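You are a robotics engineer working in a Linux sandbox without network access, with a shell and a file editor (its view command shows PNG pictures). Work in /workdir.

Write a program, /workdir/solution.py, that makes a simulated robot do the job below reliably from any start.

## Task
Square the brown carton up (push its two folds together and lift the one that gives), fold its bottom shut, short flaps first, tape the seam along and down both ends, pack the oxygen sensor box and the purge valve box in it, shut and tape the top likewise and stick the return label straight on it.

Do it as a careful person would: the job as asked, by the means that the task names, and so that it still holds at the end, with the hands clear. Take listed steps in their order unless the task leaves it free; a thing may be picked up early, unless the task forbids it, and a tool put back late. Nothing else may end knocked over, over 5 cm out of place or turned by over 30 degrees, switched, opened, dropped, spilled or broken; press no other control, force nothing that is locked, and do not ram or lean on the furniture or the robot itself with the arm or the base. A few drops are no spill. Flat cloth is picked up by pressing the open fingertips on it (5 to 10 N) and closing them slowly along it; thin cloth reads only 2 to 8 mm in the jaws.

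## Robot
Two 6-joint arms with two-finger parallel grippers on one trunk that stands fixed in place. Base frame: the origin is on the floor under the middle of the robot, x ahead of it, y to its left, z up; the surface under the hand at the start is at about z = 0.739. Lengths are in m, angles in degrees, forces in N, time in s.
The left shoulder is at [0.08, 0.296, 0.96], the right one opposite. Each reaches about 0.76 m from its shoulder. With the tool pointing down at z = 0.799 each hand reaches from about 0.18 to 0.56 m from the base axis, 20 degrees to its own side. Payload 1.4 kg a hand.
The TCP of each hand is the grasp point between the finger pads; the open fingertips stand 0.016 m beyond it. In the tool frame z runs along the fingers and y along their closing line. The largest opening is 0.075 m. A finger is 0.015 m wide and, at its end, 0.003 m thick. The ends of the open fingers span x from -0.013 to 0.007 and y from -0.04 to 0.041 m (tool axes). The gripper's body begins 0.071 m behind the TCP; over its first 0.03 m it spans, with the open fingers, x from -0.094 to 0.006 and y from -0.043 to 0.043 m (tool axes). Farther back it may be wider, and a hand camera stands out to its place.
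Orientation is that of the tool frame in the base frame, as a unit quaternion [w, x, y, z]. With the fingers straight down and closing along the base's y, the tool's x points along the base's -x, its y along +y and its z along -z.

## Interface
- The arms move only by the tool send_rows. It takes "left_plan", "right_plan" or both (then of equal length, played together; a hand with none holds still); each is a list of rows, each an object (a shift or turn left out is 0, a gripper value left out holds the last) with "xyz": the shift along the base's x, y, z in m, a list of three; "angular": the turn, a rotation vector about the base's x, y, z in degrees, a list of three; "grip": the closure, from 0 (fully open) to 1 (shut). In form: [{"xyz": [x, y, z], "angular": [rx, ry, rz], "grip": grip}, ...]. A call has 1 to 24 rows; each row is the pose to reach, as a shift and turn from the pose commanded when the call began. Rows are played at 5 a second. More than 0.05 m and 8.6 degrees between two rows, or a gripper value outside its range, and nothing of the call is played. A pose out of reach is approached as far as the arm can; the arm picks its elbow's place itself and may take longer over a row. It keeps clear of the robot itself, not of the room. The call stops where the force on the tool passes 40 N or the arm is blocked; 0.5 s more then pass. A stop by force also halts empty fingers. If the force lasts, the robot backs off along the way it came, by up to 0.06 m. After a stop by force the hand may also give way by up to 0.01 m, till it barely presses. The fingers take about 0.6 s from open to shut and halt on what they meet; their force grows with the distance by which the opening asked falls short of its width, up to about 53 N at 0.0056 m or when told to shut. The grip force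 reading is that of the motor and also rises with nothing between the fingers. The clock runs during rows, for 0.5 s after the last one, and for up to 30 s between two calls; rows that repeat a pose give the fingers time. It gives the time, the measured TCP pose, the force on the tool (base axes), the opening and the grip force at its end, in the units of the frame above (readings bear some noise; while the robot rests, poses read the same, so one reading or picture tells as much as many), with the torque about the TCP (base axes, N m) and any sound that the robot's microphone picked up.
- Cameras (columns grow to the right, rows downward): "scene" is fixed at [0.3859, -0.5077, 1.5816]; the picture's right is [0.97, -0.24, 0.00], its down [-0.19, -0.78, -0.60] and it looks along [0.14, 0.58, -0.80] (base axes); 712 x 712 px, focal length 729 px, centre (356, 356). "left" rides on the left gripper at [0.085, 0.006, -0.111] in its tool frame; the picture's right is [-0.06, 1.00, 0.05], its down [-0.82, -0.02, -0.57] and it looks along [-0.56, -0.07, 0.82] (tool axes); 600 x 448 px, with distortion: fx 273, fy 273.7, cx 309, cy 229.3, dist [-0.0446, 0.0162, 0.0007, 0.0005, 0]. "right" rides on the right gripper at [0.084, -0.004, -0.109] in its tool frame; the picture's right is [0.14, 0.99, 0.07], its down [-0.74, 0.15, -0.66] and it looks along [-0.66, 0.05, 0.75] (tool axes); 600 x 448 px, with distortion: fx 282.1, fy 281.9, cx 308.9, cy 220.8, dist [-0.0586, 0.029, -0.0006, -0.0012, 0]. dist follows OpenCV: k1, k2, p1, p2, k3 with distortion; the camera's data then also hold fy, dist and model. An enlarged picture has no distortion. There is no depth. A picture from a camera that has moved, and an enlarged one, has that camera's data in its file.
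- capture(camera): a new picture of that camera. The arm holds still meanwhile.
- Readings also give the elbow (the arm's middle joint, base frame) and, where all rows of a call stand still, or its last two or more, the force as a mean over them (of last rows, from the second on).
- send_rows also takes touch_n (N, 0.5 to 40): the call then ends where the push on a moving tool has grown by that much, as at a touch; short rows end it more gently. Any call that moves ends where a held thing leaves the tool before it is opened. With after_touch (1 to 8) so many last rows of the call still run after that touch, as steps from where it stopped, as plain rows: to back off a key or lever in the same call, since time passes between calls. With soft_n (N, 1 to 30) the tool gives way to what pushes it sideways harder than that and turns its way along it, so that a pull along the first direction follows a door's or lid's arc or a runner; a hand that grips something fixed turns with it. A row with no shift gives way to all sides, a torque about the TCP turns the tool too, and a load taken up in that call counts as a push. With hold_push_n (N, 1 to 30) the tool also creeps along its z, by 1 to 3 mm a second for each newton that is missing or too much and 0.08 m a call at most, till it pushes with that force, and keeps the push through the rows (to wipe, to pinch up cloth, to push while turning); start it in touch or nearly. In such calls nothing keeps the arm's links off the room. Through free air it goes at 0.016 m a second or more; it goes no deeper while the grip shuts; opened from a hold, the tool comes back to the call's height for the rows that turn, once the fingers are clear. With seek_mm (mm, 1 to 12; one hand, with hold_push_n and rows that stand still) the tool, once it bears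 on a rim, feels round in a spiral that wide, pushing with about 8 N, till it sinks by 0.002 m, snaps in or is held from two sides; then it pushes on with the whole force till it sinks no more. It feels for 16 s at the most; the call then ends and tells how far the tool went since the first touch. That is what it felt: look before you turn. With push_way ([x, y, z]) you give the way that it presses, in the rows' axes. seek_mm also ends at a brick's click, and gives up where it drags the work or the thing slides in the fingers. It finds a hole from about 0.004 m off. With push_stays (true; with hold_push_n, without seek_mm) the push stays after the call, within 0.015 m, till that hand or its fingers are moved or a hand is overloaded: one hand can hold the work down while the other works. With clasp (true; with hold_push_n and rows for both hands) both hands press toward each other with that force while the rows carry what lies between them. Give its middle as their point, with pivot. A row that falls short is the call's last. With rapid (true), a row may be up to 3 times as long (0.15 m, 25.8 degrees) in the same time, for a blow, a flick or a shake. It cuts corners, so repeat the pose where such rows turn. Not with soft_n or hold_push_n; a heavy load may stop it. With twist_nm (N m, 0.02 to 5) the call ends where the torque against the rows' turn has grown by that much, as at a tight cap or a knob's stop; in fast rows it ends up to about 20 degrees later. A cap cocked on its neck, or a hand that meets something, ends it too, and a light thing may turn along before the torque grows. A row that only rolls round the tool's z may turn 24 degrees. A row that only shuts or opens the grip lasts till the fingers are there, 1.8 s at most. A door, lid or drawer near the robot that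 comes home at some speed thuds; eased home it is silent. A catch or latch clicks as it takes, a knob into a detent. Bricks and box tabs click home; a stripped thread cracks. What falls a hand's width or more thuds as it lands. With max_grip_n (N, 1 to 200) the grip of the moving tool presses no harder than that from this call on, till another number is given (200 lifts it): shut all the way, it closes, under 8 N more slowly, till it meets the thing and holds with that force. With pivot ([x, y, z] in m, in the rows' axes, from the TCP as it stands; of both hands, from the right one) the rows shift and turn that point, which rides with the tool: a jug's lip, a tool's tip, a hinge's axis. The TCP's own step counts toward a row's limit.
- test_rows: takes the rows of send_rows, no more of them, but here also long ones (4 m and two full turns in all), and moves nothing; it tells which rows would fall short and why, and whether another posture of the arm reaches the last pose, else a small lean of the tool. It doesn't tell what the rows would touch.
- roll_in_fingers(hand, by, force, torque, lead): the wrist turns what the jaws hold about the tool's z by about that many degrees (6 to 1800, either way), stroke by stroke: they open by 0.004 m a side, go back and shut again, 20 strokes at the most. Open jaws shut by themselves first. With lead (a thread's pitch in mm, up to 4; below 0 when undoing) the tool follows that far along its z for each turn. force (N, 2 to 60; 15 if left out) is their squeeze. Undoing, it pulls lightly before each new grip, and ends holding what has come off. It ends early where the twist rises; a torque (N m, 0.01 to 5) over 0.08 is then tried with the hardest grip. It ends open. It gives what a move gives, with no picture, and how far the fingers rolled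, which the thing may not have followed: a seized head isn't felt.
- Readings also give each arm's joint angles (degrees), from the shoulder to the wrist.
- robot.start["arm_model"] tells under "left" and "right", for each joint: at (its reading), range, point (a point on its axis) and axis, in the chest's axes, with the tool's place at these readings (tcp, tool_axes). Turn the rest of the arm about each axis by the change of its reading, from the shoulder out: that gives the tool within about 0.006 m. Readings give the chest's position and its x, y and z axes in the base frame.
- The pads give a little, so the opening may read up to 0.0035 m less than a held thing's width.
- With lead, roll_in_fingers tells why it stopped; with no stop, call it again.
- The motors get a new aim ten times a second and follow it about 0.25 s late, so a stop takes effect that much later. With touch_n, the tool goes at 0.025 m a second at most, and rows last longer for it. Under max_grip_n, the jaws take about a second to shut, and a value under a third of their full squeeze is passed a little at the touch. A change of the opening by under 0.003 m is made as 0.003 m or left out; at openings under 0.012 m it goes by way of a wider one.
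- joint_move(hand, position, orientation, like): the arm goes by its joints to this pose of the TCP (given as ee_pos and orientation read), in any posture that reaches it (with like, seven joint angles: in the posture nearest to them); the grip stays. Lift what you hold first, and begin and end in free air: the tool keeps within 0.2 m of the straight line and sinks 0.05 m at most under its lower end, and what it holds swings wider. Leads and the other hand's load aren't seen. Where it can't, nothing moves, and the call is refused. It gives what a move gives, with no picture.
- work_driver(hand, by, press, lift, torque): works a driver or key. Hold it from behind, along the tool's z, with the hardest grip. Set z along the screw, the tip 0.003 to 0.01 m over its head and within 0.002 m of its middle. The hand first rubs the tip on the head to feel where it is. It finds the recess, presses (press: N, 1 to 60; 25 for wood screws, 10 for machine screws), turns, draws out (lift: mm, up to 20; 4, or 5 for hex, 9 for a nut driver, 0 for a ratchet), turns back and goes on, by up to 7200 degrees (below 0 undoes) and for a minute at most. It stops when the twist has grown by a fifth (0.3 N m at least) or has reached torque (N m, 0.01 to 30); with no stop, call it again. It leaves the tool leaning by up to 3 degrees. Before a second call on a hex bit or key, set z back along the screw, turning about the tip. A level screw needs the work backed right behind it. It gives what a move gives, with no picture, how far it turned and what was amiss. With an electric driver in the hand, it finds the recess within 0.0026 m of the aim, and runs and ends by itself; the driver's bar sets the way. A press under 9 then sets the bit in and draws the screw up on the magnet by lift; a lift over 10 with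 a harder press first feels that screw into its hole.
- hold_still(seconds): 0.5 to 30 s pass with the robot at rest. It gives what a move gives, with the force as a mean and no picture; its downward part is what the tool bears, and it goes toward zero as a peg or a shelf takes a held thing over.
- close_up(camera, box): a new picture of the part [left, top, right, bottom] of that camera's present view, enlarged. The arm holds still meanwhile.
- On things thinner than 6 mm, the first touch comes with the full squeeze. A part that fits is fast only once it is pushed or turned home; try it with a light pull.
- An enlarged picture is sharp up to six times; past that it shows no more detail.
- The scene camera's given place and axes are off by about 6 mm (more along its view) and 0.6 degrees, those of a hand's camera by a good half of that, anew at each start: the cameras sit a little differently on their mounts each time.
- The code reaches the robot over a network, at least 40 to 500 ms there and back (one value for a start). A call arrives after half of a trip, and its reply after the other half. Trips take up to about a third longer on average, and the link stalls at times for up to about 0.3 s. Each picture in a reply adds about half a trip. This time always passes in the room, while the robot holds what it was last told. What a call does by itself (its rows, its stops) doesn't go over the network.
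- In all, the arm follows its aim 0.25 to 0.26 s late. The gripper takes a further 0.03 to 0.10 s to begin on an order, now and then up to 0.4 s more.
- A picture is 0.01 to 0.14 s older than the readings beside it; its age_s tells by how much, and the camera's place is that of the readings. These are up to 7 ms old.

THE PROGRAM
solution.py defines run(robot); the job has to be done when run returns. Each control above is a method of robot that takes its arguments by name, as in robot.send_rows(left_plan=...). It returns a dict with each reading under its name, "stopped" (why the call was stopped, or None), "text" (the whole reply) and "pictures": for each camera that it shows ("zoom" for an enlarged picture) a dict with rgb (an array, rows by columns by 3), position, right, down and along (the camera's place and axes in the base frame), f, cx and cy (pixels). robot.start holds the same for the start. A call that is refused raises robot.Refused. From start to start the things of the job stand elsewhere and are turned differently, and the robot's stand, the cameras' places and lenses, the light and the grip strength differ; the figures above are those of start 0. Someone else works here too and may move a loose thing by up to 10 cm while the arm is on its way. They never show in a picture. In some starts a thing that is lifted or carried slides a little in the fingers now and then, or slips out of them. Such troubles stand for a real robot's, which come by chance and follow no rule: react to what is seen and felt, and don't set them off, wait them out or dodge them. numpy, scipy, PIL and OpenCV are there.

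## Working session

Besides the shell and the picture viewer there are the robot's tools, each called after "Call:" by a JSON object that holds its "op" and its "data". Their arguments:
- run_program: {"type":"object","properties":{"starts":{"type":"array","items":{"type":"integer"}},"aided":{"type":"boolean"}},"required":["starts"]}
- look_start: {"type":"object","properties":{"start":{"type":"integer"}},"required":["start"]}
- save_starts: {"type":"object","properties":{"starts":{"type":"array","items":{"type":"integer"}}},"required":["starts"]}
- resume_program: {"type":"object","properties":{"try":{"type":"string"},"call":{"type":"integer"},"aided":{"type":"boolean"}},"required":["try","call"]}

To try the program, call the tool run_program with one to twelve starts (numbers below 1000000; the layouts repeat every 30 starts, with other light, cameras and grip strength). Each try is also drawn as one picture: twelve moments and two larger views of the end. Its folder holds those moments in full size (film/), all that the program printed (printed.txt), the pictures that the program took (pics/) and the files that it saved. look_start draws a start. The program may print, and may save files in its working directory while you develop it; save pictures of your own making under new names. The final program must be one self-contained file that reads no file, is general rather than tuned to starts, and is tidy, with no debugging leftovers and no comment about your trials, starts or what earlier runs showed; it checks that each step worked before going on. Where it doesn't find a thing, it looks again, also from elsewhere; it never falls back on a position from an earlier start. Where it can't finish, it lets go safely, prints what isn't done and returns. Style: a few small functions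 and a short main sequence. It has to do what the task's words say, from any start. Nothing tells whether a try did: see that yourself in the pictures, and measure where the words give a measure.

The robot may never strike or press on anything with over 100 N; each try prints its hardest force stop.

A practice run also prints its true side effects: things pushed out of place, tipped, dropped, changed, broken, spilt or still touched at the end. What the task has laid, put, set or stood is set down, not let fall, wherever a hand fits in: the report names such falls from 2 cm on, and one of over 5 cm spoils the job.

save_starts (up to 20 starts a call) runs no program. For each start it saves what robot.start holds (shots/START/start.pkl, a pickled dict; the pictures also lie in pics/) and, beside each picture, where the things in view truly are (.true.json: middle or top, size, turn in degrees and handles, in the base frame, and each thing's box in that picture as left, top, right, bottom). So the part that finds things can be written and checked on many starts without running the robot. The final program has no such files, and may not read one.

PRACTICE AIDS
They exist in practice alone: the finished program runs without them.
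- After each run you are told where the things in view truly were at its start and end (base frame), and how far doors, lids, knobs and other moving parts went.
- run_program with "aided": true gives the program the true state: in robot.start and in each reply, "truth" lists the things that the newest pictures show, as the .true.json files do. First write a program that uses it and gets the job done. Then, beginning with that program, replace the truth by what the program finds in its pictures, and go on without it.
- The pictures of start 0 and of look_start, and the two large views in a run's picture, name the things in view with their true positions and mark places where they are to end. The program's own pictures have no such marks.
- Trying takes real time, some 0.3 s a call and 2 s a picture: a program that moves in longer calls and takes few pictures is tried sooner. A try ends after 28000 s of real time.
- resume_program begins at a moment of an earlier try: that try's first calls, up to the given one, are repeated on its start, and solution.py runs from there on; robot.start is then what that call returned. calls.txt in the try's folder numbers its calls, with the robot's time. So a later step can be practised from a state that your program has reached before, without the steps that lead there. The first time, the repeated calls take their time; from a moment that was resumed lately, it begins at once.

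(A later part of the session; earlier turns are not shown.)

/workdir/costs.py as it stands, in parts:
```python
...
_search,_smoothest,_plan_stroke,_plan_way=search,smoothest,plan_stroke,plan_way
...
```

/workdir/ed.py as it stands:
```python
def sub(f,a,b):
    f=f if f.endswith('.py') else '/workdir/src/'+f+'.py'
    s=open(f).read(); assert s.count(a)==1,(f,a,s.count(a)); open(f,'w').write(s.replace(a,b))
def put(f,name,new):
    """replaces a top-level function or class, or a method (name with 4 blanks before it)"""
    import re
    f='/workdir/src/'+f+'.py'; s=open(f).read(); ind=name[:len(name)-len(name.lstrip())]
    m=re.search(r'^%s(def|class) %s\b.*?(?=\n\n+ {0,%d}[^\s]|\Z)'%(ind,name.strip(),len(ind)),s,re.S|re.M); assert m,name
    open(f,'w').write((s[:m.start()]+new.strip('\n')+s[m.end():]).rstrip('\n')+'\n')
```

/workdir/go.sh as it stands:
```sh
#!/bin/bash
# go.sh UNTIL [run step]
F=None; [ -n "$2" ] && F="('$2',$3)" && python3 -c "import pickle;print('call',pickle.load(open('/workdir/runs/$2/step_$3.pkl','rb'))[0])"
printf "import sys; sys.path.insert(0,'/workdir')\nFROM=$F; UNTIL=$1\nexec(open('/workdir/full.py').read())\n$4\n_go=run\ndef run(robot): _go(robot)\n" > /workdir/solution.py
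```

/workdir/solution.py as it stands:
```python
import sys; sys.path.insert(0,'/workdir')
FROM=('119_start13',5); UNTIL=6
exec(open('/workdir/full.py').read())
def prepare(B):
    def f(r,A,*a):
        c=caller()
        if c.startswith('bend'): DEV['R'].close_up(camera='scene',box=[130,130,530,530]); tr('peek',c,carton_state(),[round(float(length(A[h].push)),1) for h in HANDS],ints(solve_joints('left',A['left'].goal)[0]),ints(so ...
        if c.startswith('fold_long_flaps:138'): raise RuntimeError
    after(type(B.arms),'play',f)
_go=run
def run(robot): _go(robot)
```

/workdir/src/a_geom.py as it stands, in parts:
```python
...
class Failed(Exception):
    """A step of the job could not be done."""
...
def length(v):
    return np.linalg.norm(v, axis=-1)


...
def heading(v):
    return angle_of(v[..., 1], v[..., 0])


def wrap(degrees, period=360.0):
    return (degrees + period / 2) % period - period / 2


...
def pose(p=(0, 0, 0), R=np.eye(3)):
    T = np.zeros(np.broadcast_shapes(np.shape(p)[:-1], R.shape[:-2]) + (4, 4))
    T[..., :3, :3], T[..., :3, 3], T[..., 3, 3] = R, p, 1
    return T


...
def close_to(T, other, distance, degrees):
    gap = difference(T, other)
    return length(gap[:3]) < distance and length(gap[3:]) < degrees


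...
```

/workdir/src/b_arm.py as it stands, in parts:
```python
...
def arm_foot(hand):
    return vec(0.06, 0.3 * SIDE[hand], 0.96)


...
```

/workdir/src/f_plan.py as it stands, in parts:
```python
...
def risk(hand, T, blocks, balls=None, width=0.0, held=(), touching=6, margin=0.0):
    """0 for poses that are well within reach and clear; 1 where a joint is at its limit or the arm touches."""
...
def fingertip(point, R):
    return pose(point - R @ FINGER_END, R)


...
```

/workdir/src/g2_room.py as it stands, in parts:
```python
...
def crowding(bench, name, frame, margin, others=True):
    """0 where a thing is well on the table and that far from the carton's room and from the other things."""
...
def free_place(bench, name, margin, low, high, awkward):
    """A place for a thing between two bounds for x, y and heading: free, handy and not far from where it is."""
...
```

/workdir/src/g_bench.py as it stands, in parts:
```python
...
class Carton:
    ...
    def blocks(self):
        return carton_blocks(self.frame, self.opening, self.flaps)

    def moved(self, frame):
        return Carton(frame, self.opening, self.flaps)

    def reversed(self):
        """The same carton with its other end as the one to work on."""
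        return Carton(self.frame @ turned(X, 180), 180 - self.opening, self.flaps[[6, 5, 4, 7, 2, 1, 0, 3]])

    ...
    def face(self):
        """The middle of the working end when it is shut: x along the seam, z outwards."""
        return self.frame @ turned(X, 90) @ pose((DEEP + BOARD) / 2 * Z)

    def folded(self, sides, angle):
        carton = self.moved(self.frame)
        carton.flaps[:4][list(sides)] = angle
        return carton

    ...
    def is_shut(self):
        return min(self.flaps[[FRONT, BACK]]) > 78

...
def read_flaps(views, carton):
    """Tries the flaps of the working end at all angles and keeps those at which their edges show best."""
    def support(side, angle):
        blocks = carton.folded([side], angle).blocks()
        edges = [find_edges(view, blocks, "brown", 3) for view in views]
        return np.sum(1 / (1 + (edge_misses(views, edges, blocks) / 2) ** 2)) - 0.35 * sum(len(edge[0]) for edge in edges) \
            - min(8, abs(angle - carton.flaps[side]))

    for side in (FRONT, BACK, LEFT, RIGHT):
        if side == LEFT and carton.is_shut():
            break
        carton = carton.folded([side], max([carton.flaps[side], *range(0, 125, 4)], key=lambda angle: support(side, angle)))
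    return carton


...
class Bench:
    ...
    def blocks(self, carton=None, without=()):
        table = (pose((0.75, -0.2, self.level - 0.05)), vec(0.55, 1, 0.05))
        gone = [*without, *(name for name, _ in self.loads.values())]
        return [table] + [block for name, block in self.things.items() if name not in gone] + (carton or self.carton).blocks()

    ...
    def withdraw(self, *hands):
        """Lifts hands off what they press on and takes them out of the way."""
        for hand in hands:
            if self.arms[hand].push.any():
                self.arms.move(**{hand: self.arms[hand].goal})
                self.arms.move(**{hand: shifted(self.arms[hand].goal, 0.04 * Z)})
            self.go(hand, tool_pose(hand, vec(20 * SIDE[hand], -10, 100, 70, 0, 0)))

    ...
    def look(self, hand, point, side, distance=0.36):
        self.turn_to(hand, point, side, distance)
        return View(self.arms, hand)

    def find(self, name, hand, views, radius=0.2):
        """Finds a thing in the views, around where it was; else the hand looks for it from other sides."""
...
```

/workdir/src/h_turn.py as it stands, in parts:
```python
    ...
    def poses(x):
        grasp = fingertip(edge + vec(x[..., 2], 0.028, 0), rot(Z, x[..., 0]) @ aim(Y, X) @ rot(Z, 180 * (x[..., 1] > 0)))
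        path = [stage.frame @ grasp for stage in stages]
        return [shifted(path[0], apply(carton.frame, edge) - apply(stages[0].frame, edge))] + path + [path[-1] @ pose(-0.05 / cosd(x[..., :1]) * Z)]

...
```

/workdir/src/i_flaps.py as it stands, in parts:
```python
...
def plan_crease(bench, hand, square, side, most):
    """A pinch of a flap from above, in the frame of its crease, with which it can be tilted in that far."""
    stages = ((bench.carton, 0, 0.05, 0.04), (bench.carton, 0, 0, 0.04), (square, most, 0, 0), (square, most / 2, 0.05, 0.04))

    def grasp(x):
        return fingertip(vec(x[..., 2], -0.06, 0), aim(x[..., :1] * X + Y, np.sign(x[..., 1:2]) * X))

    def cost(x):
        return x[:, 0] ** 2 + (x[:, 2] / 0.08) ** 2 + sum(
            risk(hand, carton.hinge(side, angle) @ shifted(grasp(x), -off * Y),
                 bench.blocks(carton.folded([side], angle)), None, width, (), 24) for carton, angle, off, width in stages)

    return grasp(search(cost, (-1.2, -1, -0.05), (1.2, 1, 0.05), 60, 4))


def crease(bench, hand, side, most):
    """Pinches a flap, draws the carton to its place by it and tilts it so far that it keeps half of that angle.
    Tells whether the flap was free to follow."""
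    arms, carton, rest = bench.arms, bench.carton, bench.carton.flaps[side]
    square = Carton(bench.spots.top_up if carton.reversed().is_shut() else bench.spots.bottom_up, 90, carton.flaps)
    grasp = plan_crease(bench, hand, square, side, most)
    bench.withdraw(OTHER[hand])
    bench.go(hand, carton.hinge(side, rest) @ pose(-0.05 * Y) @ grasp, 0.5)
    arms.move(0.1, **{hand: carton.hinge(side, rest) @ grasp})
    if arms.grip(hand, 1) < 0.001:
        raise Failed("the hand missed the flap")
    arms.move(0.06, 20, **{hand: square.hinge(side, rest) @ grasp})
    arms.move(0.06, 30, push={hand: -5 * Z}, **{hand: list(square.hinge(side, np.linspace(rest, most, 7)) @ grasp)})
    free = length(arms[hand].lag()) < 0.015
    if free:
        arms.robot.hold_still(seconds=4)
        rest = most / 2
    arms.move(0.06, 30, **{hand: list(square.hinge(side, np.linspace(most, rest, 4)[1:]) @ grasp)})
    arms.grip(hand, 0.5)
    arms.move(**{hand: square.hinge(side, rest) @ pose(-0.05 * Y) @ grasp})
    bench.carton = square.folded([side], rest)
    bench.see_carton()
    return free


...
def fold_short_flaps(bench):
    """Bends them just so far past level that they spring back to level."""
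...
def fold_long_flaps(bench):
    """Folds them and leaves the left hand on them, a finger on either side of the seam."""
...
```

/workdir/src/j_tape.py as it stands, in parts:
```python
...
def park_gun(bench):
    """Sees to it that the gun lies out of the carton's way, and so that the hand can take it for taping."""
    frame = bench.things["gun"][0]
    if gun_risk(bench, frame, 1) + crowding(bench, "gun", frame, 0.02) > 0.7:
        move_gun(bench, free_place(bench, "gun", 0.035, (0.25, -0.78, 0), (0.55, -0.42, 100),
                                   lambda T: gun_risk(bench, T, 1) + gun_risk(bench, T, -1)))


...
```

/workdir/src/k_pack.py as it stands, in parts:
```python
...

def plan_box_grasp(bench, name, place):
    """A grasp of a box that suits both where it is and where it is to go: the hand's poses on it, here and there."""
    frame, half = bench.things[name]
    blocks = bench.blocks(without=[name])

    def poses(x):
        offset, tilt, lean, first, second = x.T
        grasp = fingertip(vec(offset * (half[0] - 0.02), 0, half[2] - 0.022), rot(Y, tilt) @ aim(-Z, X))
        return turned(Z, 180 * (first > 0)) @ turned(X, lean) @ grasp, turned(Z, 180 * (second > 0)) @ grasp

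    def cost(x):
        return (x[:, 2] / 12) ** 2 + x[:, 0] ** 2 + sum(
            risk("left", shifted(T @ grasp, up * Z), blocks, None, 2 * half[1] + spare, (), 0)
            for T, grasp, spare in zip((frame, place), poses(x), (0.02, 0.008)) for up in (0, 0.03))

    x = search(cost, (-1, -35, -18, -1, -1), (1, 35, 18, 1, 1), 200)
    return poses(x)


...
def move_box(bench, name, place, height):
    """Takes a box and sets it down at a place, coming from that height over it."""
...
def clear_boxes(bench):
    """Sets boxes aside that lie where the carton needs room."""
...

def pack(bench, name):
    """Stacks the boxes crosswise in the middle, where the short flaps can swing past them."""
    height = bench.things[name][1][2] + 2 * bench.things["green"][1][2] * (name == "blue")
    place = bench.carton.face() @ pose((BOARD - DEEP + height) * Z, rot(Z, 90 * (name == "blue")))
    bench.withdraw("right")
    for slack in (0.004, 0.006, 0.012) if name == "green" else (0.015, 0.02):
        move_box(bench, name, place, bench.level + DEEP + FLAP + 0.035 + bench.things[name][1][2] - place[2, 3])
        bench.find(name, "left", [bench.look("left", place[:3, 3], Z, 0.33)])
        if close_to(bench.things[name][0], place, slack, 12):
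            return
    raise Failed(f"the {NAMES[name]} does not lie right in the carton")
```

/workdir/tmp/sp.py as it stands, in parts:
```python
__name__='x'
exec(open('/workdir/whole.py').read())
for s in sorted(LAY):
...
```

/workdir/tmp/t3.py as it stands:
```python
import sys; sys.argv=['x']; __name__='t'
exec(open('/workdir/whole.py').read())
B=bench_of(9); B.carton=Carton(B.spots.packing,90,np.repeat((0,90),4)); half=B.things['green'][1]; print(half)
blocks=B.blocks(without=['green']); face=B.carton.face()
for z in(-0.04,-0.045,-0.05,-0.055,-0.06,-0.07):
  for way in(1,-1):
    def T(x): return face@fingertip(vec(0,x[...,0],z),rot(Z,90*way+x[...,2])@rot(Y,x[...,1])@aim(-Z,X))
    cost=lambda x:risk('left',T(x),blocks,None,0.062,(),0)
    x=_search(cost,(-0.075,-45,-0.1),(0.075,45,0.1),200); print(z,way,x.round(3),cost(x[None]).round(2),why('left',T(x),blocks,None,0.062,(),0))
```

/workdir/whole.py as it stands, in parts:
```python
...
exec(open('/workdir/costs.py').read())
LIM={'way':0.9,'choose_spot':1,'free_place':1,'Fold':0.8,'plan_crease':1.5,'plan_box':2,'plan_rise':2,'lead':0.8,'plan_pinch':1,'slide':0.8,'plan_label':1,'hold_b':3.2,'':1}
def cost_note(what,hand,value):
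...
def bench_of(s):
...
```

```bash
cd /workdir && sed -i 's/^B=bench_of(9)/print=_pr; B=bench_of(9)/' tmp/t3.py && python3 tmp/t3.py
```

```text
[0.046 0.027 0.023]
-0.04 1 [  0.075 -17.273   0.1  ] [0.04] [-46  52  69  54 -17 106] spare 12 
-0.04 -1 [ -0.068 -12.662  -0.099] [0.01] [-42  58  57  69  12 -70] spare 17 
-0.045 1 [  0.075 -16.897   0.058] [0.07] [-46  53  69  53 -16 106] spare 12 
-0.045 -1 [ -0.064 -12.209  -0.003] [0.07] [-41  59  57  69  11 -70] spare 17 
-0.05 1 [  0.075 -19.017   0.087] [0.26] [-46  53  71  51 -18 106] spare 12 cam-things 12
-0.05 -1 [ -0.07  -14.873  -0.022] [0.32] [-41  60  57  69  14 -69] spare 17 brack-things 5
-0.055 1 [  0.075 -21.621   0.067] [0.72] [-47  54  73  48 -21 105] spare 13 brack-things 2
-0.055 -1 [ -0.075 -16.266  -0.1  ] [0.87] [-41  61  57  68  15 -69] spare 17 brack-things 1
-0.06 1 [  0.075 -22.5     0.028] [1.17] [-47  54  74  47 -22 105] spare 13 brack-things -0
-0.06 -1 [ -0.071 -13.796  -0.1  ] [1.45] [-42  60  58  66  13 -70] spare 18 brack-things -2
-0.07 1 [  0.07  -13.354  -0.076] [1.58] [-45  55  70  51 -13 107] spare 11 brack-things -2
-0.07 -1 [-0.07  -5.286 -0.047] [1.47] [-44  57  65  60   5 -73] spare 24 brack-things -2
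```

```bash
cd /workdir && cat > tmp/t3.py <<'E'
import sys; sys.argv=['x']; __name__='t'
exec(open('/workdir/whole.py').read())
print=_pr; B=bench_of(9); C=B.carton=Carton(B.spots.packing,90,np.repeat((0,90),4))
for spot in('packing','top_up'):
 C=C.moved(getattr(B.spots,spot))
 for side,way in((FRONT,-1),):
  for fl in(-20,-30,-40):
    B.carton=C.folded([side],fl); blocks=B.blocks(without=['green']); face=B.carton.face()
    for z in(-0.08,):
        def T(x): return face@fingertip(vec(0,x[...,0],z),rot(Z,90*way+x[...,2])@rot(Y,x[...,1])@aim(-Z,X))
        cost=lambda x:risk('left',T(x),blocks,None,0.062,(),0)
        x=_search(cost,(-0.05,-45,-0.1),(0.05,45,0.1),200); print(spot,side,fl,z,way,x.round(3),cost(x[None]).round(2),why('left',T(x),blocks,None,0.062,(),0))
 B.carton=C
 for hand in HANDS:
  for most in(-50,-60,-70):
    OUT.clear(); LIM['plan_crease']=0; plan_crease(B,hand,C,FRONT,most); print(hand,most,OUT)
E
python3 tmp/t3.py
```

```text
packing 0 -20 -0.08 -1 [ 0.05  29.898 -0.1  ] [5.44] [-44  54  72  44 -28 -70] spare 31 fing-things -6
packing 0 -30 -0.08 -1 [ 0.05  29.902 -0.1  ] [5.44] [-44  54  72  44 -28 -70] spare 31 fing-things -6
packing 0 -40 -0.08 -1 [ 0.05  29.902 -0.1  ] [5.44] [-44  54  72  44 -28 -70] spare 31 fing-things -6
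left -50 ['plan_crease [ 0.23 -0.37 -0.01] 0.2']
left -60 ['plan_crease [ 0.5  -0.46  0.04] 0.9']
left -70 ['plan_crease [ 0.41 -0.09  0.04] 4.6']
right -50 ['plan_crease [-0.11  0.71  0.01] 0.1']
right -60 ['plan_crease [-0.46 -0.1   0.04] 0.7']
right -70 ['plan_crease [-0.72 -0.05  0.05] 1.9']
top_up 0 -20 -0.08 -1 [ 0.026 32.617 -0.089] [1.81] [-51  69  44  65 -33 -86] spare 8 brack-things -2
top_up 0 -30 -0.08 -1 [ 0.032 35.747 -0.004] [1.76] [-52  69  44  65 -36 -86] spare 8 brack-things -2
top_up 0 -40 -0.08 -1 [ 0.015 39.17  -0.005] [1.79] [-55  70  43  67 -39 -90] spare 7 brack-things -2
left -50 ['plan_crease [ 0.62 -0.12  0.02] 0.5']
left -60 ['plan_crease [ 0.65 -0.04  0.03] 1.1']
left -70 ['plan_crease [ 0.62 -1.    0.02] 5.2']
right -50 ['plan_crease [-0.13 -0.79  0.  ] 0.1']
right -60 ['plan_crease [-0.3  -0.85  0.02] 0.4']
right -70 ['plan_crease [-0.3  -0.28  0.05] 1.5']
```

```bash
cd /workdir && sed -i "s/without=\['green'\]/without=['green','blue']/; s/((FRONT,-1),)/((FRONT,-1),(FRONT,1))/; s/for hand in HANDS:/for hand in ():/" tmp/t3.py && python3 tmp/t3.py
```

```text
packing 0 -20 -0.08 -1 [-0.024 20.881 -0.005] [1.46] [-49  52  73  50 -20 -77] spare 33 brack-things -2
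packing 0 -30 -0.08 -1 [ 0.017 30.44   0.024] [1.46] [-48  52  75  45 -29 -74] spare 34 brack-things -2
packing 0 -40 -0.08 -1 [-0.047 -8.529  0.061] [1.14] [-41  61  59  63   8 -69] spare 19 l3-things -1
packing 0 -20 -0.08 1 [  0.042 -25.044  -0.052] [1.28] [-52  55  77  43 -25 100] spare 18 cam-things -1
packing 0 -30 -0.08 1 [  0.049 -29.059   0.004] [0.92] [-52  56  78  41 -29 100] spare 18 cam-things 2
packing 0 -40 -0.08 1 [  0.05  -29.521  -0.079] [0.86] [-52  56  78  41 -29 100] spare 18 cam-things 3
top_up 0 -20 -0.08 -1 [ 0.02  30.188 -0.085] [1.8] [-51  68  43  66 -30 -85] spare 8 brack-things -2
top_up 0 -30 -0.08 -1 [ 0.027 34.027  0.006] [1.73] [-52  69  44  65 -34 -86] spare 8 brack-things -2
top_up 0 -40 -0.08 -1 [ 0.034 36.639 -0.012] [1.71] [-52  69  44  65 -37 -86] spare 8 brack-things -2
top_up 0 -20 -0.08 1 [  0.043 -24.513  -0.068] [1.79] [-56  72  44  64 -25  89] spare 8 cam-things -4
top_up 0 -30 -0.08 1 [  0.044 -26.455  -0.1  ] [1.37] [-56  72  44  64 -26  89] spare 8 cam-things 0
top_up 0 -40 -0.08 1 [  0.05  -29.509  -0.076] [1.12] [-56  73  44  64 -30  89] spare 8 cam-things 3
```

```bash
cd /workdir && python3 - <<'E'
from ed import *
sub('i_flaps','''    stages = ((bench.carton, 0, 0.05, 0.04), (bench.carton, 0, 0, 0.04), (square, most, 0, 0), (square, most / 2, 0.05, 0.04))
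''','''    now = bench.carton, bench.carton.flaps[side]
    stages = ((*now, 0.05, 0.04), (*now, 0, 0.04), (square, most, 0, 0), (square, most / 2, 0.05, 0.04))
''')
sub('i_flaps','def crease(bench, hand, side, most):','def crease(bench, hand, side, most, spot=None):')
sub('i_flaps','''    square = Carton(bench.spots.top_up if carton.reversed().is_shut() else bench.spots.bottom_up, 90, carton.flaps)
''','''    if spot is None:
        spot = bench.spots.top_up if carton.reversed().is_shut() else bench.spots.bottom_up
    square = Carton(spot, 90, carton.flaps)
''')
put('k_pack','pack','''
def pack(bench, name):
    """Stacks the boxes crosswise in the middle, where the short flaps can swing past them."""
    if bench.carton.flaps[FRONT] > -18:
        crease(bench, "right", FRONT, -58, bench.spots.packing)
    half, upper = bench.things[name][1], name == "blue"
    height = half[2] + 2 * bench.things["green"][1][2] * upper
    place = bench.carton.face() @ pose((0, 0.075 - half[0], 0.003 - DEEP + height), rot(Z, 90))
    bench.withdraw("right")
    for _ in range(2):
        move_box(bench, name, place, bench.level + DEEP + FLAP + 0.035 + half[2] - place[2, 3])
        bench.find(name, "left", [bench.look("left", place[:3, 3], Z, 0.33)])
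        if close_to(bench.things[name][0], place, 0.012, 8):
            return
    raise Failed(f"the {NAMES[name]} does not lie right in the carton")
''')
sub('k_pack','half[2] - 0.022','half[2] - 0.019')
E
cat > tmp/t3.py <<'E'
import sys; L=list(map(int,sys.argv[1:])); sys.argv=['x']; __name__='t'
exec(open('/workdir/whole.py').read())
print=_pr; LIM.update(plan_box=0,plan_rise=0,plan_crease=0)
for s in L:
    B=bench_of(s); clear_boxes(B); park_gun(B); B.withdraw(*HANDS); OUT.clear(); B.carton=Carton(B.spots.packing,90,np.repeat((0,90),4))
    pack(B,'green'); pack(B,'blue'); fold_short_flaps(B); fold_long_flaps(B); print(s,round(2000*B.things['green'][1][0]),*OUT,sep='\n   ')
E
python3 tmp/t3.py 9 1
```

```text
9
   92
   plan_crease [-0.41 -0.48  0.04] 0.6
   plan_box_grasp [ 0.44 -1.47 -0.24  0.52 -0.69] 2.0
   plan_rise  0.2
   plan_box_grasp [ 0.32  5.46 -0.02  0.46 -0.93] 0.4
   plan_rise  0.2
   plan_crease [-0.32  0.98  0.04] 0.5
   plan_crease [ 0.31 -0.54 -0.04] 0.6
   Fold left 8/9 spare 41 fing-things 0 1.0
   plan_crease [-0.53  0.49  0.02] 0.3
   plan_crease [ 0.52 -0.82 -0.01] 0.8
1
   82
   plan_crease [-0.57 -0.02  0.05] 1.0
   plan_box_grasp [ 0.34 -1.89  0.15  0.47 -0.42] 2.5
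   plan_rise  0.2
   plan_box_grasp [  0.36 -16.67   0.18   0.94  -0.63] 0.7
   plan_rise  0.1
   plan_crease [-0.32  0.98  0.04] 0.5
   plan_crease [ 0.31 -0.54 -0.04] 0.6
   plan_crease [-0.53  0.3   0.01] 0.3
   plan_crease [ 0.48 -0.85 -0.01] 0.8
```

```bash
cd /workdir && cat > tmp/t4.py <<'E'
import sys; sys.argv=['x']; __name__='t'
exec(open('/workdir/whole.py').read())
print=_pr
for s in(9,1):
  B=bench_of(s); C=B.carton=Carton(B.spots.packing,90,np.repeat((0,90),4)); half=B.things['green'][1]
  for fl,bk in((-29,0),(-29,-12),(-29,-25)):
    B.carton=C.folded([FRONT],fl).folded([BACK],bk); blocks=B.blocks(without=['green','blue']); face=B.carton.face()
    z=0.003-DEEP+2*half[2]-0.019
    for way,lo,hi in((1,(0.02,-40,-.1),(0.055,-10,.1)),(-1,(-0.055,-25,-.1),(-0.02,0,.1))):
        def T(x): return face@fingertip(vec(0,x[...,0],z),rot(Z,90*way+x[...,2])@rot(Y,x[...,1])@aim(-Z,X))
        cost=lambda x:risk('left',T(x),blocks,None,0.062,(),0)
        x=_search(cost,lo,hi,200); print(s,fl,bk,round(z,3),way,x.round(3),cost(x[None]).round(2),why('left',T(x),blocks,None,0.062,(),0))
E
python3 tmp/t4.py; grep -n "def why" -A14 *.py | head -30
```

```text
9 -29 0 -0.071 1 [  0.05  -29.812   0.061] [0.76] [-53  55  78  42 -29 100] spare 18 wrist-things 4
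9 -29 0 -0.071 -1 [-0.02  -2.708  0.032] [1.4] [-40  60  58  63   3 -68] spare 18 cam-things -3
9 -29 -12 -0.071 1 [  0.055 -27.866   0.034] [0.26] [-51  55  77  43 -27 101] spare 17 cam-things 12
9 -29 -12 -0.071 -1 [-0.02  -5.113 -0.008] [0.77] [-39  62  55  65   5 -67] spare 16 cam-things 4
9 -29 -25 -0.071 1 [  0.053 -21.201  -0.1  ] [0.15] [-50  54  75  46 -21 103] spare 15 
9 -29 -25 -0.071 -1 [ -0.04  -13.796  -0.004] [0.31] [-38  65  52  69  13 -66] spare 13 cam-things 10
1 -29 0 -0.077 1 [  0.048 -28.996   0.085] [0.86] [-54  57  79  40 -29 100] spare 18 cam-things 3
1 -29 0 -0.077 -1 [-0.02  -2.622  0.017] [1.71] [-41  61  60  60   2 -68] spare 20 l3-things -6
1 -29 -12 -0.077 1 [  0.055 -28.056  -0.082] [0.29] [-53  57  78  39 -28 101] spare 17 cam-things 11
1 -29 -12 -0.077 -1 [-0.02  -5.187  0.004] [0.98] [-41  63  58  62   5 -67] spare 18 cam-things 1
1 -29 -25 -0.077 1 [  0.055 -22.647  -0.1  ] [0.17] [-52  56  77  42 -22 102] spare 16 
1 -29 -25 -0.077 -1 [ -0.038 -13.144  -0.04 ] [0.44] [-40  66  54  66  12 -66] spare 15 l3-things 8
exp.py:60:def why(hand,T,blocks,balls=None,width=0.0,held=(),touching=6):
exp.py-61-    q,spare=solve_joints(hand,T); m,r=arm_balls(hand,q,width,held)
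exp.py-62-    names=['fing']*24+['body']*9+['wrist']*3+['brack']*4+['cam']+['l3']*3+['fore']*4+['elbow']+['upper']*2+['held']*len(held)
exp.py-63-    o=[]
exp.py-64-    for tag,bl,ba in (('table',blocks[:1],None),('things',blocks[1:],None),('trunk',TRUNK,None),('arm',[],balls)):
exp.py-65-        g=gaps(m,r,bl,ba); k=touching+np.argmin((g/np.clip(r,0.005,0.022))[touching:])
exp.py-66-        if g[k]<0.6*np.clip(r[k],0.005,0.022): o.append('%s-%s %.0f'%(names[k],tag,1000*g[k]))
exp.py-67-    return '%s spare %.0f %s'%(q.round().astype(int),spare,' '.join(o))
```

```bash
cd /workdir && python3 - <<'E'
from ed import *
sub('k_pack','''+ x[:, 0] ** 2 + sum(''','''+ 0.3 * x[:, 0] ** 2 + sum(''')
sub('k_pack','''spare, (), 0)
''','''spare, (), 0) ** 2
''')
sub('k_pack','0.003 - DEEP + height','0.005 - DEEP + height')
E
sed -i 's/; fold_short_flaps(B); fold_long_flaps(B)//; s/sep=.\\n   ./sep=" | "/' tmp/t3.py; (python3 tmp/t3.py 0 1 2 3 4 5 6 7 8 > tmp/o1 & python3 tmp/t3.py 9 10 11 12 13 14 15 16 18 > tmp/o2; wait); cat tmp/o1 tmp/o2 | sed 's/plan_//g; s/  */ /g'
```

```text
0 | 87 | crease [-0.52 -0.24 0.05] 0.9 | box_grasp [ 0.98 -31.19 1.29 0.36 -0.96] 1.1 | rise 0.2 | box_grasp [ 0.28 3.17 2.35 0.39 -0.75] 0.2 | rise 0.2
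1 | 82 | crease [-0.57 -0.02 0.05] 1.0 | box_grasp [ 0.57 -3.85 0.34 0.97 -0.41] 2.6 | rise 0.2 | box_grasp [ 0.55 -1.86 0.11 0.57 -0.7 ] 0.1 | rise 0.2
2 | 87 | crease [-0.6 -0.18 0.05] 1.1 | box_grasp [ 0.94 -30.95 0.54 0.32 -0.37] 1.1 | rise 0.2 | box_grasp [ 0.38 3.18 0.08 0.6 -0.26] 0.1 | rise 0.2
3 | 84 | crease [-0.53 -0.08 0.05] 1.0 | box_grasp [ 0.87 -30.36 -7.5 0.11 -0.12] 1.7 | rise 0.2 | box_grasp [ 0.46 -17.37 0.12 0.82 -0.51] 0.2 | rise 0.1
4 | 87 | crease [-0.6 -0.18 0.05] 1.1 | box_grasp [ 0.52 -2.84 3.47 0.45 -0.94] 2.7 | rise 0.2 | box_grasp [ 0.39 3.37 -0.18 0.62 -0.84] 0.1 | rise 0.2
5 | 83 | crease [-0.52 -0.24 0.05] 1.0 | box_grasp [ 0.44 -2.53 -2.06 0.58 -0.73] 2.6 | rise 0.2 | box_grasp [ 0.5 -0.1 0.19 0.4 -0.25] 0.1 | rise 0.2
6 | 80 | crease [-0.57 -0.02 0.05] 1.0 | box_grasp [ 0.65 -4.59 0.95 0.88 -0.43] 2.7 | rise 0.2 | box_grasp [ 0.58 -2.96 0.16 0.46 -0.78] 0.2 | rise 0.2
7 | 85 | crease [-0.49 -0.18 0.05] 0.9 | box_grasp [ 0.9 -30.58 8.66 0.46 -0.78] 1.8 | rise 0.2 | box_grasp [ 0.45 1.44 -0.13 0.67 -0.13] 0.1 | rise 0.2
8 | 90 | crease [-0.53 -0.13 0.05] 1.2 | box_grasp [ 0.87 -30.2 5.34 0.24 -0.67] 1.6 | rise 0.2 | box_grasp [ 0.66 8.52 6.62 0.38 -0.24] 0.9 | rise 0.3
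9 | 92 | crease [-0.41 -0.48 0.04] 0.6 | box_grasp [ 0.72 -4.45 0.52 0.64 -0.64] 2.4 | rise 0.2 | box_grasp [ 0.17 -10.87 -0.59 0.51 -0.27] 0.1 | rise 0.2
10 | 91 | crease [-0.49 -0.18 0.05] 0.9 | box_grasp [ 0.45 -1.79 1.87 0.65 -0.98] 2.4 | rise 0.2 | box_grasp [ 0.31 5.88 -0.03 0.81 -1. ] 0.1 | rise 0.2
11 | 82 | crease [-0.16 -0.33 -0.01] 0.5 | box_grasp [ 0.2 -0.5 -8.65 1. -0.41] 3.5 | rise 0.2 | box_grasp [ 0.52 -1.37 0.13 0.37 -0.68] 0.1 | rise 0.2
12 | 87 | crease [-0.5 -0.16 0.05] 0.9 | box_grasp [ 0.98 -31.16 -0.67 0.22 -0.32] 1.2 | rise 0.2 | box_grasp [ 0.41 2.51 0.08 0.45 -0.93] 0.1 | rise 0.2
13 | 80 | crease [-0.51 -0.25 0.05] 0.9 | box_grasp [ 0.7 -5. 7.69 0.86 -0.18] 3.3 | rise 0.2 | box_grasp [ 0.59 -3.04 0. 0.5 -0.09] 0.2 | rise 0.2
14 | 91 | crease [-0.64 -0.31 0.05] 1.8 | box_grasp [ 0.89 -30.31 2.4 0.25 -0.36] 1.4 | rise 0.2 | box_grasp [ 0.29 6.63 -0.04 0.41 -0.13] 0.0 | rise 0.2
15 | 84 | crease [-0.57 -0.02 0.05] 1.0 | box_grasp [ 0.43 -2.39 -0.41 0.57 -0.78] 2.5 | rise 0.2 | box_grasp [ 0.47 0.43 0.04 0.65 -0.13] 0.1 | rise 0.2
16 | 79 | crease [-0.51 -0.25 0.05] 0.9 | box_grasp [ 0.51 -3.56 0.71 0.81 -0.89] 2.7 | rise 0.2 | box_grasp [ 0.64 -3.94 -0.04 0.36 -0.39] 0.2 | rise 0.2
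18 | 79 | crease [-0.52 -0.24 0.05] 0.9 | box_grasp [ 0.97 -30.95 0.8 -0.89 -0.37] 1.3 | rise 0.2 | box_grasp [ 0.63 -4.38 -0.15 0.57 -0.37] 0.2 | rise 0.2
```

```bash
cd /workdir && cat > tmp/t4.py <<'E'
import sys; sys.argv=['x']; __name__='t'
exec(open('/workdir/whole.py').read())
print=_pr; LIM['plan_crease']=0
for s in(9,1,8,11):
  B=bench_of(s); C=B.carton=Carton(B.spots.packing,90,np.repeat((0,90),4)); half=B.things['green'][1]; del B.things['green'],B.things['blue'],B.things['gun']
  for side in(FRONT,BACK):
    OUT.clear()
    for most in(-40,-50,-60): plan_crease(B,'left',C,side,most)
    print(s,side,OUT)
  if s in(9,1):
   for fl,bk in((-20,-20),(-25,-25),(0,-30),(-20,-30)):
    B.carton=C.folded([FRONT],fl).folded([BACK],bk); blocks=B.blocks(); face=B.carton.face()
    z=0.004-DEEP+2*half[2]-0.019
    for way,lo,hi in((1,(0.0,-40,-.1),(0.055,0,.1)),(-1,(-0.055,-25,-.1),(0.0,0,.1))):
        def T(x): return face@fingertip(vec(0,x[...,0],z),rot(Z,90*way+x[...,2])@rot(Y,x[...,1])@aim(-Z,X))
        cost=lambda x:risk('left',T(x),blocks,None,0.062,(),0)
        x=_search(cost,lo,hi,200); print('  ',fl,bk,round(z,3),way,x.round(3),cost(x[None]).round(2),why('left',T(x),blocks,None,0.062,(),0))
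E
python3 tmp/t4.py
```

```text
9 0 ['plan_crease [ 0.25 -0.36 -0.01] 0.1', 'plan_crease [ 0.23 -0.37 -0.01] 0.2', 'plan_crease [ 0.5  -0.46  0.04] 0.9']
9 2 ['plan_crease [-0.96  0.46  0.02] 1.0', 'plan_crease [-1.14  0.44  0.02] 1.4', 'plan_crease [-1.2   0.58  0.04] 2.1']
   -20 -20 -0.07 1 [  0.055 -24.236  -0.056] [0.18] [-50  54  76  44 -24 102] spare 16 
   -20 -20 -0.07 -1 [ -0.028 -10.909  -0.045] [0.93] [-38  64  51  69  10 -66] spare 13 l3-things 2
   -25 -25 -0.07 1 [  0.053 -21.297  -0.071] [0.15] [-50  54  75  46 -21 103] spare 15 
   -25 -25 -0.07 -1 [ -0.038 -13.969  -0.1  ] [0.46] [-38  65  51  70  13 -66] spare 12 cam-things 8
   0 -30 -0.07 1 [  0.039 -12.781   0.056] [0.33] [-48  54  73  51 -12 103] spare 15 wrist-things 10
   0 -30 -0.07 -1 [-0.037  0.    -0.032] [1.45] [-42  57  63  60   0 -71] spare 22 brack-things -2
   -20 -30 -0.07 1 [  0.049 -17.844  -0.035] [0.12] [-49  54  74  48 -17 103] spare 15 
   -20 -30 -0.07 -1 [ -0.039 -16.409   0.082] [0.59] [-37  67  49  71  15 -65] spare 11 cam-things 7
1 0 ['plan_crease [ 0.22 -0.75 -0.  ] 0.1', 'plan_crease [ 0.15 -0.53 -0.03] 0.7', 'plan_crease [ 0.42 -0.29  0.05] 2.2']
1 2 ['plan_crease [-0.92  0.13  0.02] 1.0', 'plan_crease [-1.12  0.28  0.02] 1.3', 'plan_crease [-1.2   0.42  0.04] 1.9']
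   -20 -20 -0.076 1 [  0.055 -24.813   0.005] [0.19] [-52  56  77  41 -24 102] spare 16 
   -20 -20 -0.076 -1 [ -0.027 -10.504   0.081] [1.08] [-40  65  54  65  10 -66] spare 15 cam-things 0
   -25 -25 -0.076 1 [  0.055 -22.518  -0.1  ] [0.17] [-52  56  77  42 -22 103] spare 15 
   -25 -25 -0.076 -1 [ -0.035 -13.17    0.093] [0.59] [-40  66  53  66  12 -66] spare 14 l3-things 6
   0 -30 -0.076 1 [  0.037 -12.19    0.025] [0.45] [-50  55  74  48 -12 103] spare 15 wrist-things 8
   0 -30 -0.076 -1 [-0.037  0.    -0.032] [1.45] [-44  58  65  57   0 -71] spare 24 brack-things -2
   -20 -30 -0.076 1 [  0.049 -18.266  -0.036] [0.16] [-51  56  76  45 -18 103] spare 15 
   -20 -30 -0.076 -1 [ -0.037 -15.558   0.006] [0.68] [-39  68  51  68  14 -65] spare 13 cam-things 5
8 0 ['plan_crease [ 0.23 -0.77 -0.  ] 0.1', 'plan_crease [ 0.2  -0.83 -0.02] 0.3', 'plan_crease [ 0.57 -0.04  0.04] 2.4']
8 2 ['plan_crease [-0.94  0.93  0.02] 1.0', 'plan_crease [-1.11  0.37  0.03] 1.4', 'plan_crease [-1.2   0.05  0.04] 2.0']
11 0 ['plan_crease [ 0.28 -0.16 -0.01] 0.1', 'plan_crease [ 0.28 -0.16 -0.01] 0.1', 'plan_crease [ 0.28 -0.39 -0.01] 0.1']
11 2 ['plan_crease [-1.02  0.96  0.02] 1.1', 'plan_crease [-1.19  0.72  0.02] 1.5', 'plan_crease [-1.2   0.52  0.05] 2.6']
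```

```bash
cd /workdir && python3 - <<'E'
from ed import *
sub('k_pack','''    if bench.carton.flaps[FRONT] > -18:
        crease(bench, "right", FRONT, -58, bench.spots.packing)''','''    if bench.carton.flaps[BACK] > -18:
        crease(bench, "left", BACK, -56, bench.spots.packing)''')
sub('k_pack','(0, 0.075 - half[0], 0.005 - DEEP + height)','(0, 0.01 if upper else 0.02, 0.003 - DEEP + height)')
sub('k_pack','''past them."""''','''past them.
    The far flap is bent outwards first, to make room for the hand."""''')
sub('g_bench','*range(0, 125, 4)','*range(-32 * (side == BACK), 125, 4)')
E
sed -i "s/pack(B,'blue');/pack(B,'blue'); fold_short_flaps(B); fold_long_flaps(B);/" tmp/t3.py; (python3 tmp/t3.py 0 1 2 3 4 5 6 7 8 > tmp/o1 & python3 tmp/t3.py 9 10 11 12 13 14 15 16 18 > tmp/o2; wait); cat tmp/o1 tmp/o2 | sed 's/plan_//g; s/  */ /g; s/crease \[[^]]*\]/cr/g; s/box_grasp//g'
```

```text
0 | 87 | cr 1.6 |  [ 0.78 -13.11 0.7 0.62 -0.68] 0.5 | rise 0.3 |  [ 0.41 -3.45 2.21 0.37 -0.94] 0.3 | rise 0.2 | cr 0.8 | cr 0.5 | cr 0.8 | cr 0.7
1 | 82 | cr 1.6 |  [ 0.9 -13.28 0.3 0.7 -0.56] 0.7 | rise 0.3 |  [ 0.69 -8.17 -0.14 0.47 -0.95] 0.2 | rise 0.2 | cr 0.8 | cr 0.5 | cr 0.7 | cr 0.7
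2 | 87 | cr 1.6 |  [ 0.79 -13.14 5. 0.53 -0.79] 0.8 | rise 0.3 |  [ 0.56 -6.01 -0. 0.54 -0.62] 0.1 | rise 0.2 | cr 0.8 | cr 0.5 | cr 0.7 | cr 0.7
3 | 84 | cr 1.6 |  [ 0.87 -13.34 0.23 0.51 -0.86] 0.6 | rise 0.3 |  [ 0.66 -7.59 1.97 0.51 -0.73] 0.2 | rise 0.3 | cr 0.8 | cr 0.5 | cr 0.8 | cr 0.7
4 | 87 | cr 1.6 |  [ 0.68 -11.08 3.27 0.56 -0.35] 2.0 | rise 0.3 |  [ 0.58 -6.26 0.11 0.67 -0.59] 0.1 | rise 0.2 | cr 0.8 | cr 0.5 | cr 0.7 | cr 0.7
5 | 83 | cr 1.6 |  [ 0.87 -13.12 -1.79 0.47 -0.91] 0.9 | rise 0.3 |  [ 0.64 -7.38 -0.18 0.45 -0.15] 0.2 | rise 0.2 | cr 0.8 | cr 0.5 | cr 0.7 | cr 0.7
6 | 80 | cr 1.6 |  [ 0.89 -13.07 0.22 0.67 -0.58] 0.7 | rise 0.3 |  [ 0.68 -7.97 0.1 0.3 -0.91] 0.2 | rise 0.2 | cr 0.8 | cr 0.5 | cr 0.7 | cr 0.7
7 | 85 | cr 1.7 |  [ 0.86 -13.42 5.29 0.57 -0.76] 0.8 | rise 0.3 |  [ 0.6 -6.74 0.04 0.37 -0.1 ] 0.2 | rise 0.2 | cr 0.8 | cr 0.6 | cr 0.8 | cr 0.7
8 | 90 | cr 1.6 |  [ 0.81 -13.6 0.05 0.39 -0.44] 0.5 | rise 0.3 |  [ 1. 11. 6.64 0.2 0.95] 0.8 | rise 0.1 | cr 0.8 | cr 0.5 | cr 0.8 | cr 0.7
9 | 92 | cr 1.7 |  [ 0.75 -13.47 -0.02 0.65 -0.43] 0.5 | rise 0.3 |  [ 0.48 -4.17 -0.12 0.38 -0.95] 0.1 | rise 0.2 | cr 0.8 | cr 0.6 | Fold left 8/9 spare 36 fing-things 2 0.9 | cr 0.8 | cr 0.7
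10 | 91 | cr 1.6 |  [ 0.76 -13.4 0.37 0.3 -0.46] 0.5 | rise 0.3 |  [ 0.49 -4.56 0.04 0.32 -1. ] 0.1 | rise 0.2 | cr 0.8 | cr 0.6 | cr 0.8 | cr 0.7
11 | 82 | cr 1.9 |  [ 0.2 -5.69 -16.79 1. -0.3 ] 4.5 | rise 0.4 |  [ 0.68 -7.9 0.3 0.54 -0.9 ] 0.2 | rise 0.2 | cr 1.0 | cr 0.8 | cr 0.9 | cr 0.8
12 | 87 | cr 1.7 |  [ 0.89 -13.83 0.36 0.53 -0.48] 0.6 | rise 0.2 |  [ 0.59 -6.46 0.05 0.48 -0.65] 0.1 | rise 0.2 | cr 0.8 | cr 0.6 | cr 0.8 | cr 0.7
13 | 80 | cr 1.6 |  [ 0.87 -10.04 8.1 0.48 -0.68] 3.2 | rise 0.3 |  [ 0.69 -8.17 -0.14 0.47 -0.95] 0.2 | rise 0.2 | cr 0.8 | cr 0.6 | cr 0.8 | cr 0.7
14 | 91 | cr 1.1 |  [ 0.79 -13.61 -0.35 0.68 -0.31] 0.5 | rise 0.3 |  [ 0.5 -4.71 -0.01 0.55 -0.91] 0.1 | rise 0.2 | cr 0.8 | cr 0.5 | Fold left 8/9 spare 57 fing-things -0 1.2 | cr 0.8 | cr 0.8
15 | 84 | cr 1.6 |  [ 0.82 -13.03 -0.32 0.41 -0.58] 0.6 | rise 0.3 |  [ 0.62 -6.99 -0.09 0.35 -0.82] 0.2 | rise 0.2 | cr 0.8 | cr 0.5 | cr 0.7 | cr 0.7
16 | 79 | cr 1.6 |  [ 0.96 -13.38 0.05 0.4 -0.86] 0.7 | rise 0.3 |  [ 0.71 -8.44 0.09 0.5 -0.82] 0.2 | rise 0.2 | cr 0.8 | cr 0.6 | cr 0.8 | cr 0.7
18 | 79 | cr 1.6 |  [ 0.89 -12.89 -1.4 -0.96 -0.23] 0.8 | rise 0.3 |  [ 0.73 -8.56 1.07 -0.32 -0.87] 0.2 | rise 0.2 | cr 0.8 | cr 0.5 | cr 0.8 | cr 0.7
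```

```bash
cd /workdir && python3 - <<'E'
from ed import *
sub('k_pack','''the hand's poses on it, here and there."""''','''the hand's poses on it, here and there,
    and how awkward they are."""''')
sub('k_pack','''(1, 35, 18, 1, 1), 200)
    return poses(x)''','''(1, 35, 18, 1, 1), 200)
    return *poses(x), cost(x[None])[0]''')
put('k_pack','clear_boxes','''
def set_aside(bench, name):
    def awkward(T):
        reach = T[..., :3, 3] - arm_foot("left")
        return ((length(reach[..., :2]) - 0.38) / 0.12) ** 4 + (wrap(heading(T[..., :3, 0]) - heading(reach), 180) / 80) ** 4

    move_box(bench, name, free_place(bench, name, 0.065, (0.25, 0.05, -90), (0.56, 0.5, 90), awkward), 0.05)


def clear_boxes(bench):
    """Sets boxes aside that lie where the carton needs room."""
    for name in sorted(BOXES, key=lambda name: -bench.things[name][0][1, 3]):
        if crowding(bench, name, bench.things[name][0], 0.04, False) > 0.7:
            set_aside(bench, name)
''')
sub('k_pack','''    bench.withdraw("right")
''','''    bench.withdraw("right")
    if plan_box_grasp(bench, name, place)[2] > 1.5:
        set_aside(bench, name)
''')
E
(python3 tmp/t3.py 4 7 8 > tmp/o1 & python3 tmp/t3.py 11 13 > tmp/o2; wait); cat tmp/o1 tmp/o2 | sed 's/plan_//g; s/  */ /g; s/crease \[[^]]*\]/cr/g; s/box_grasp//g'; ./go.sh 11 119_start9 7 "def prepare(B): peek('crease')"
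```

```text
4 | 87 | cr 1.6 |  [ 0.68 -11.08 3.27 0.56 -0.35] 2.0 |  [-0. 24.01 0.01 0.69 0.55] 0.0 | rise 0.0 |  [ 0.91 -13.97 0.73 0.55 -0.57] 0.6 | rise 0.3 |  [ 0.58 -6.26 0.11 0.67 -0.59] 0.1 |  [ 0.58 -6.26 0.11 0.67 -0.59] 0.1 | rise 0.2 | cr 0.8 | cr 0.5 | cr 0.7 | cr 0.7
7 | 85 | cr 1.7 |  [ 0.86 -13.42 5.29 0.57 -0.76] 0.8 |  [ 0.86 -13.42 5.29 0.57 -0.76] 0.8 | rise 0.3 |  [ 0.6 -6.74 0.04 0.37 -0.1 ] 0.2 |  [ 0.6 -6.74 0.04 0.37 -0.1 ] 0.2 | rise 0.2 | cr 0.8 | cr 0.6 | cr 0.8 | cr 0.7
8 | 90 | cr 1.6 |  [ 0.81 -13.6 0.05 0.39 -0.44] 0.5 |  [ 0.81 -13.6 0.05 0.39 -0.44] 0.5 | rise 0.3 |  [ 1. 11. 6.64 0.2 0.95] 0.8 |  [ 1. 11. 6.64 0.2 0.95] 0.8 | rise 0.1 | cr 0.8 | cr 0.5 | cr 0.8 | cr 0.7
11 | 82 | cr 1.9 |  [ 0.78 17.97 -6.39 0.97 0.72] 5.5 | free_place 4.5 |  [-0. 17.21 0.01 0.52 0.53] 0.0 | rise 0.0 |  [ 0.78 17.97 -6.39 0.97 0.72] 5.5 | rise 0.3 |  [ 0.65 -7.49 0.14 0.52 -1. ] 0.2 |  [ 0.65 -7.49 0.14 0.52 -1. ] 0.2 | rise 0.2 | cr 1.0 | cr 0.8 | cr 0.9 | cr 0.8
13 | 80 | cr 1.6 |  [ 0.87 -10.04 8.1 0.48 -0.68] 3.2 |  [-0. 31.64 -0.01 0.56 0.55] 0.0 | rise 0.0 |  [ 0.96 -13.41 -0.51 0.42 -0.88] 0.7 | rise 0.3 |  [ 0.69 -8.17 -0.14 0.47 -0.95] 0.2 |  [ 0.69 -8.17 -0.14 0.47 -0.95] 0.2 | rise 0.2 | cr 0.8 | cr 0.6 | cr 0.8 | cr 0.7
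call 335
```

```bash
cd /workdir && python3 - <<'E'
from ed import *
sub('k_pack','''def plan_box_grasp(''','''def box_grasp(half, offset, tilt):
    return fingertip(vec(offset * (half[0] - 0.02), 0, half[2] - 0.019), rot(Y, tilt) @ aim(-Z, X))


def plan_box_grasp(''')
sub('k_pack','''        grasp = fingertip(vec(offset * (half[0] - 0.02), 0, half[2] - 0.019), rot(Y, tilt) @ aim(-Z, X))
''','''        grasp = box_grasp(half, offset, tilt)
''')
put('k_pack','set_aside','''
def set_aside(bench, name):
    """Moves a box to a free place, from which the hand can take it as it must for packing."""
    blocks, grasp = bench.blocks(without=[name]), box_grasp(bench.things[name][1], 0.8, -13)

    def awkward(T):
        return ((length(T[..., :2, 3] - arm_foot("left")[:2]) - 0.38) / 0.12) ** 4 \\
            + np.minimum(*(risk("left", T @ pose(0.03 * Z, rot(Z, turn)) @ grasp, blocks, None, 0.07) for turn in (0, 180)))

    move_box(bench, name, free_place(bench, name, 0.065, (0.25, 0.05, -90), (0.56, 0.5, 90), awkward), 0.05)
''')
E
(python3 tmp/t3.py 4 7 8 > tmp/o1 & python3 tmp/t3.py 11 13 > tmp/o2; wait); cat tmp/o1 tmp/o2 | sed 's/plan_//g; s/  */ /g; s/crease \[[^]]*\]/cr/g; s/box_grasp//g; s/ | rise ...//g' | cut -c1-200
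```

```text
4 | 87 | cr 1.6 |  [ 0.68 -11.08 3.27 0.56 -0.35] 2.0 |  [-0. 10.96 0.03 0.63 -0.46] 0.0 |  [ 0.84 -13.53 0.28 0.7 -0.43] 0.6 |  [ 0.58 -6.26 0.11 0.67 -0.59] 0.1 |  [ 0.58 -6.26 0.11 0.67 -0.59] 0.1 
7 | 85 | cr 1.7 |  [ 0.86 -13.42 5.29 0.57 -0.76] 0.8 |  [ 0.86 -13.42 5.29 0.57 -0.76] 0.8 |  [ 0.6 -6.74 0.04 0.37 -0.1 ] 0.2 |  [ 0.6 -6.74 0.04 0.37 -0.1 ] 0.2 | cr 0.8 | cr 0.6 | cr 0.8 | cr 0.7
8 | 90 | cr 1.6 |  [ 0.81 -13.6 0.05 0.39 -0.44] 0.5 |  [ 0.81 -13.6 0.05 0.39 -0.44] 0.5 |  [ 1. 11. 6.64 0.2 0.95] 0.8 |  [ 1. 11. 6.64 0.2 0.95] 0.8 | cr 0.8 | cr 0.5 | cr 0.8 | cr 0.7
11 | 82 | cr 1.9 |  [ 0.54 -12.34 16.45 0.52 -0.4 ] 7.9 | free_place 7.6 |  [ 0.14 -8.59 14.85 0.42 -0.03] 6.5 |  [ 0.8 -12.71 -1.62 -0.36 -0.95] 1.0 |  [ 0.67 -7.72 0.81 0.61 -0.89] 0.2 |  [ 0.67 -7.
13 | 80 | cr 1.6 |  [ 0.87 -10.04 8.1 0.48 -0.68] 3.2 |  [ 0. 29.9 0. 0.87 0.35] 0.0 |  [ 0.86 -12.85 0.31 0.4 -0.62] 0.7 |  [ 0.69 -8.17 -0.14 0.47 -0.95] 0.2 |  [ 0.69 -8.17 -0.14 0.47 -0.95] 0.2 | 
```

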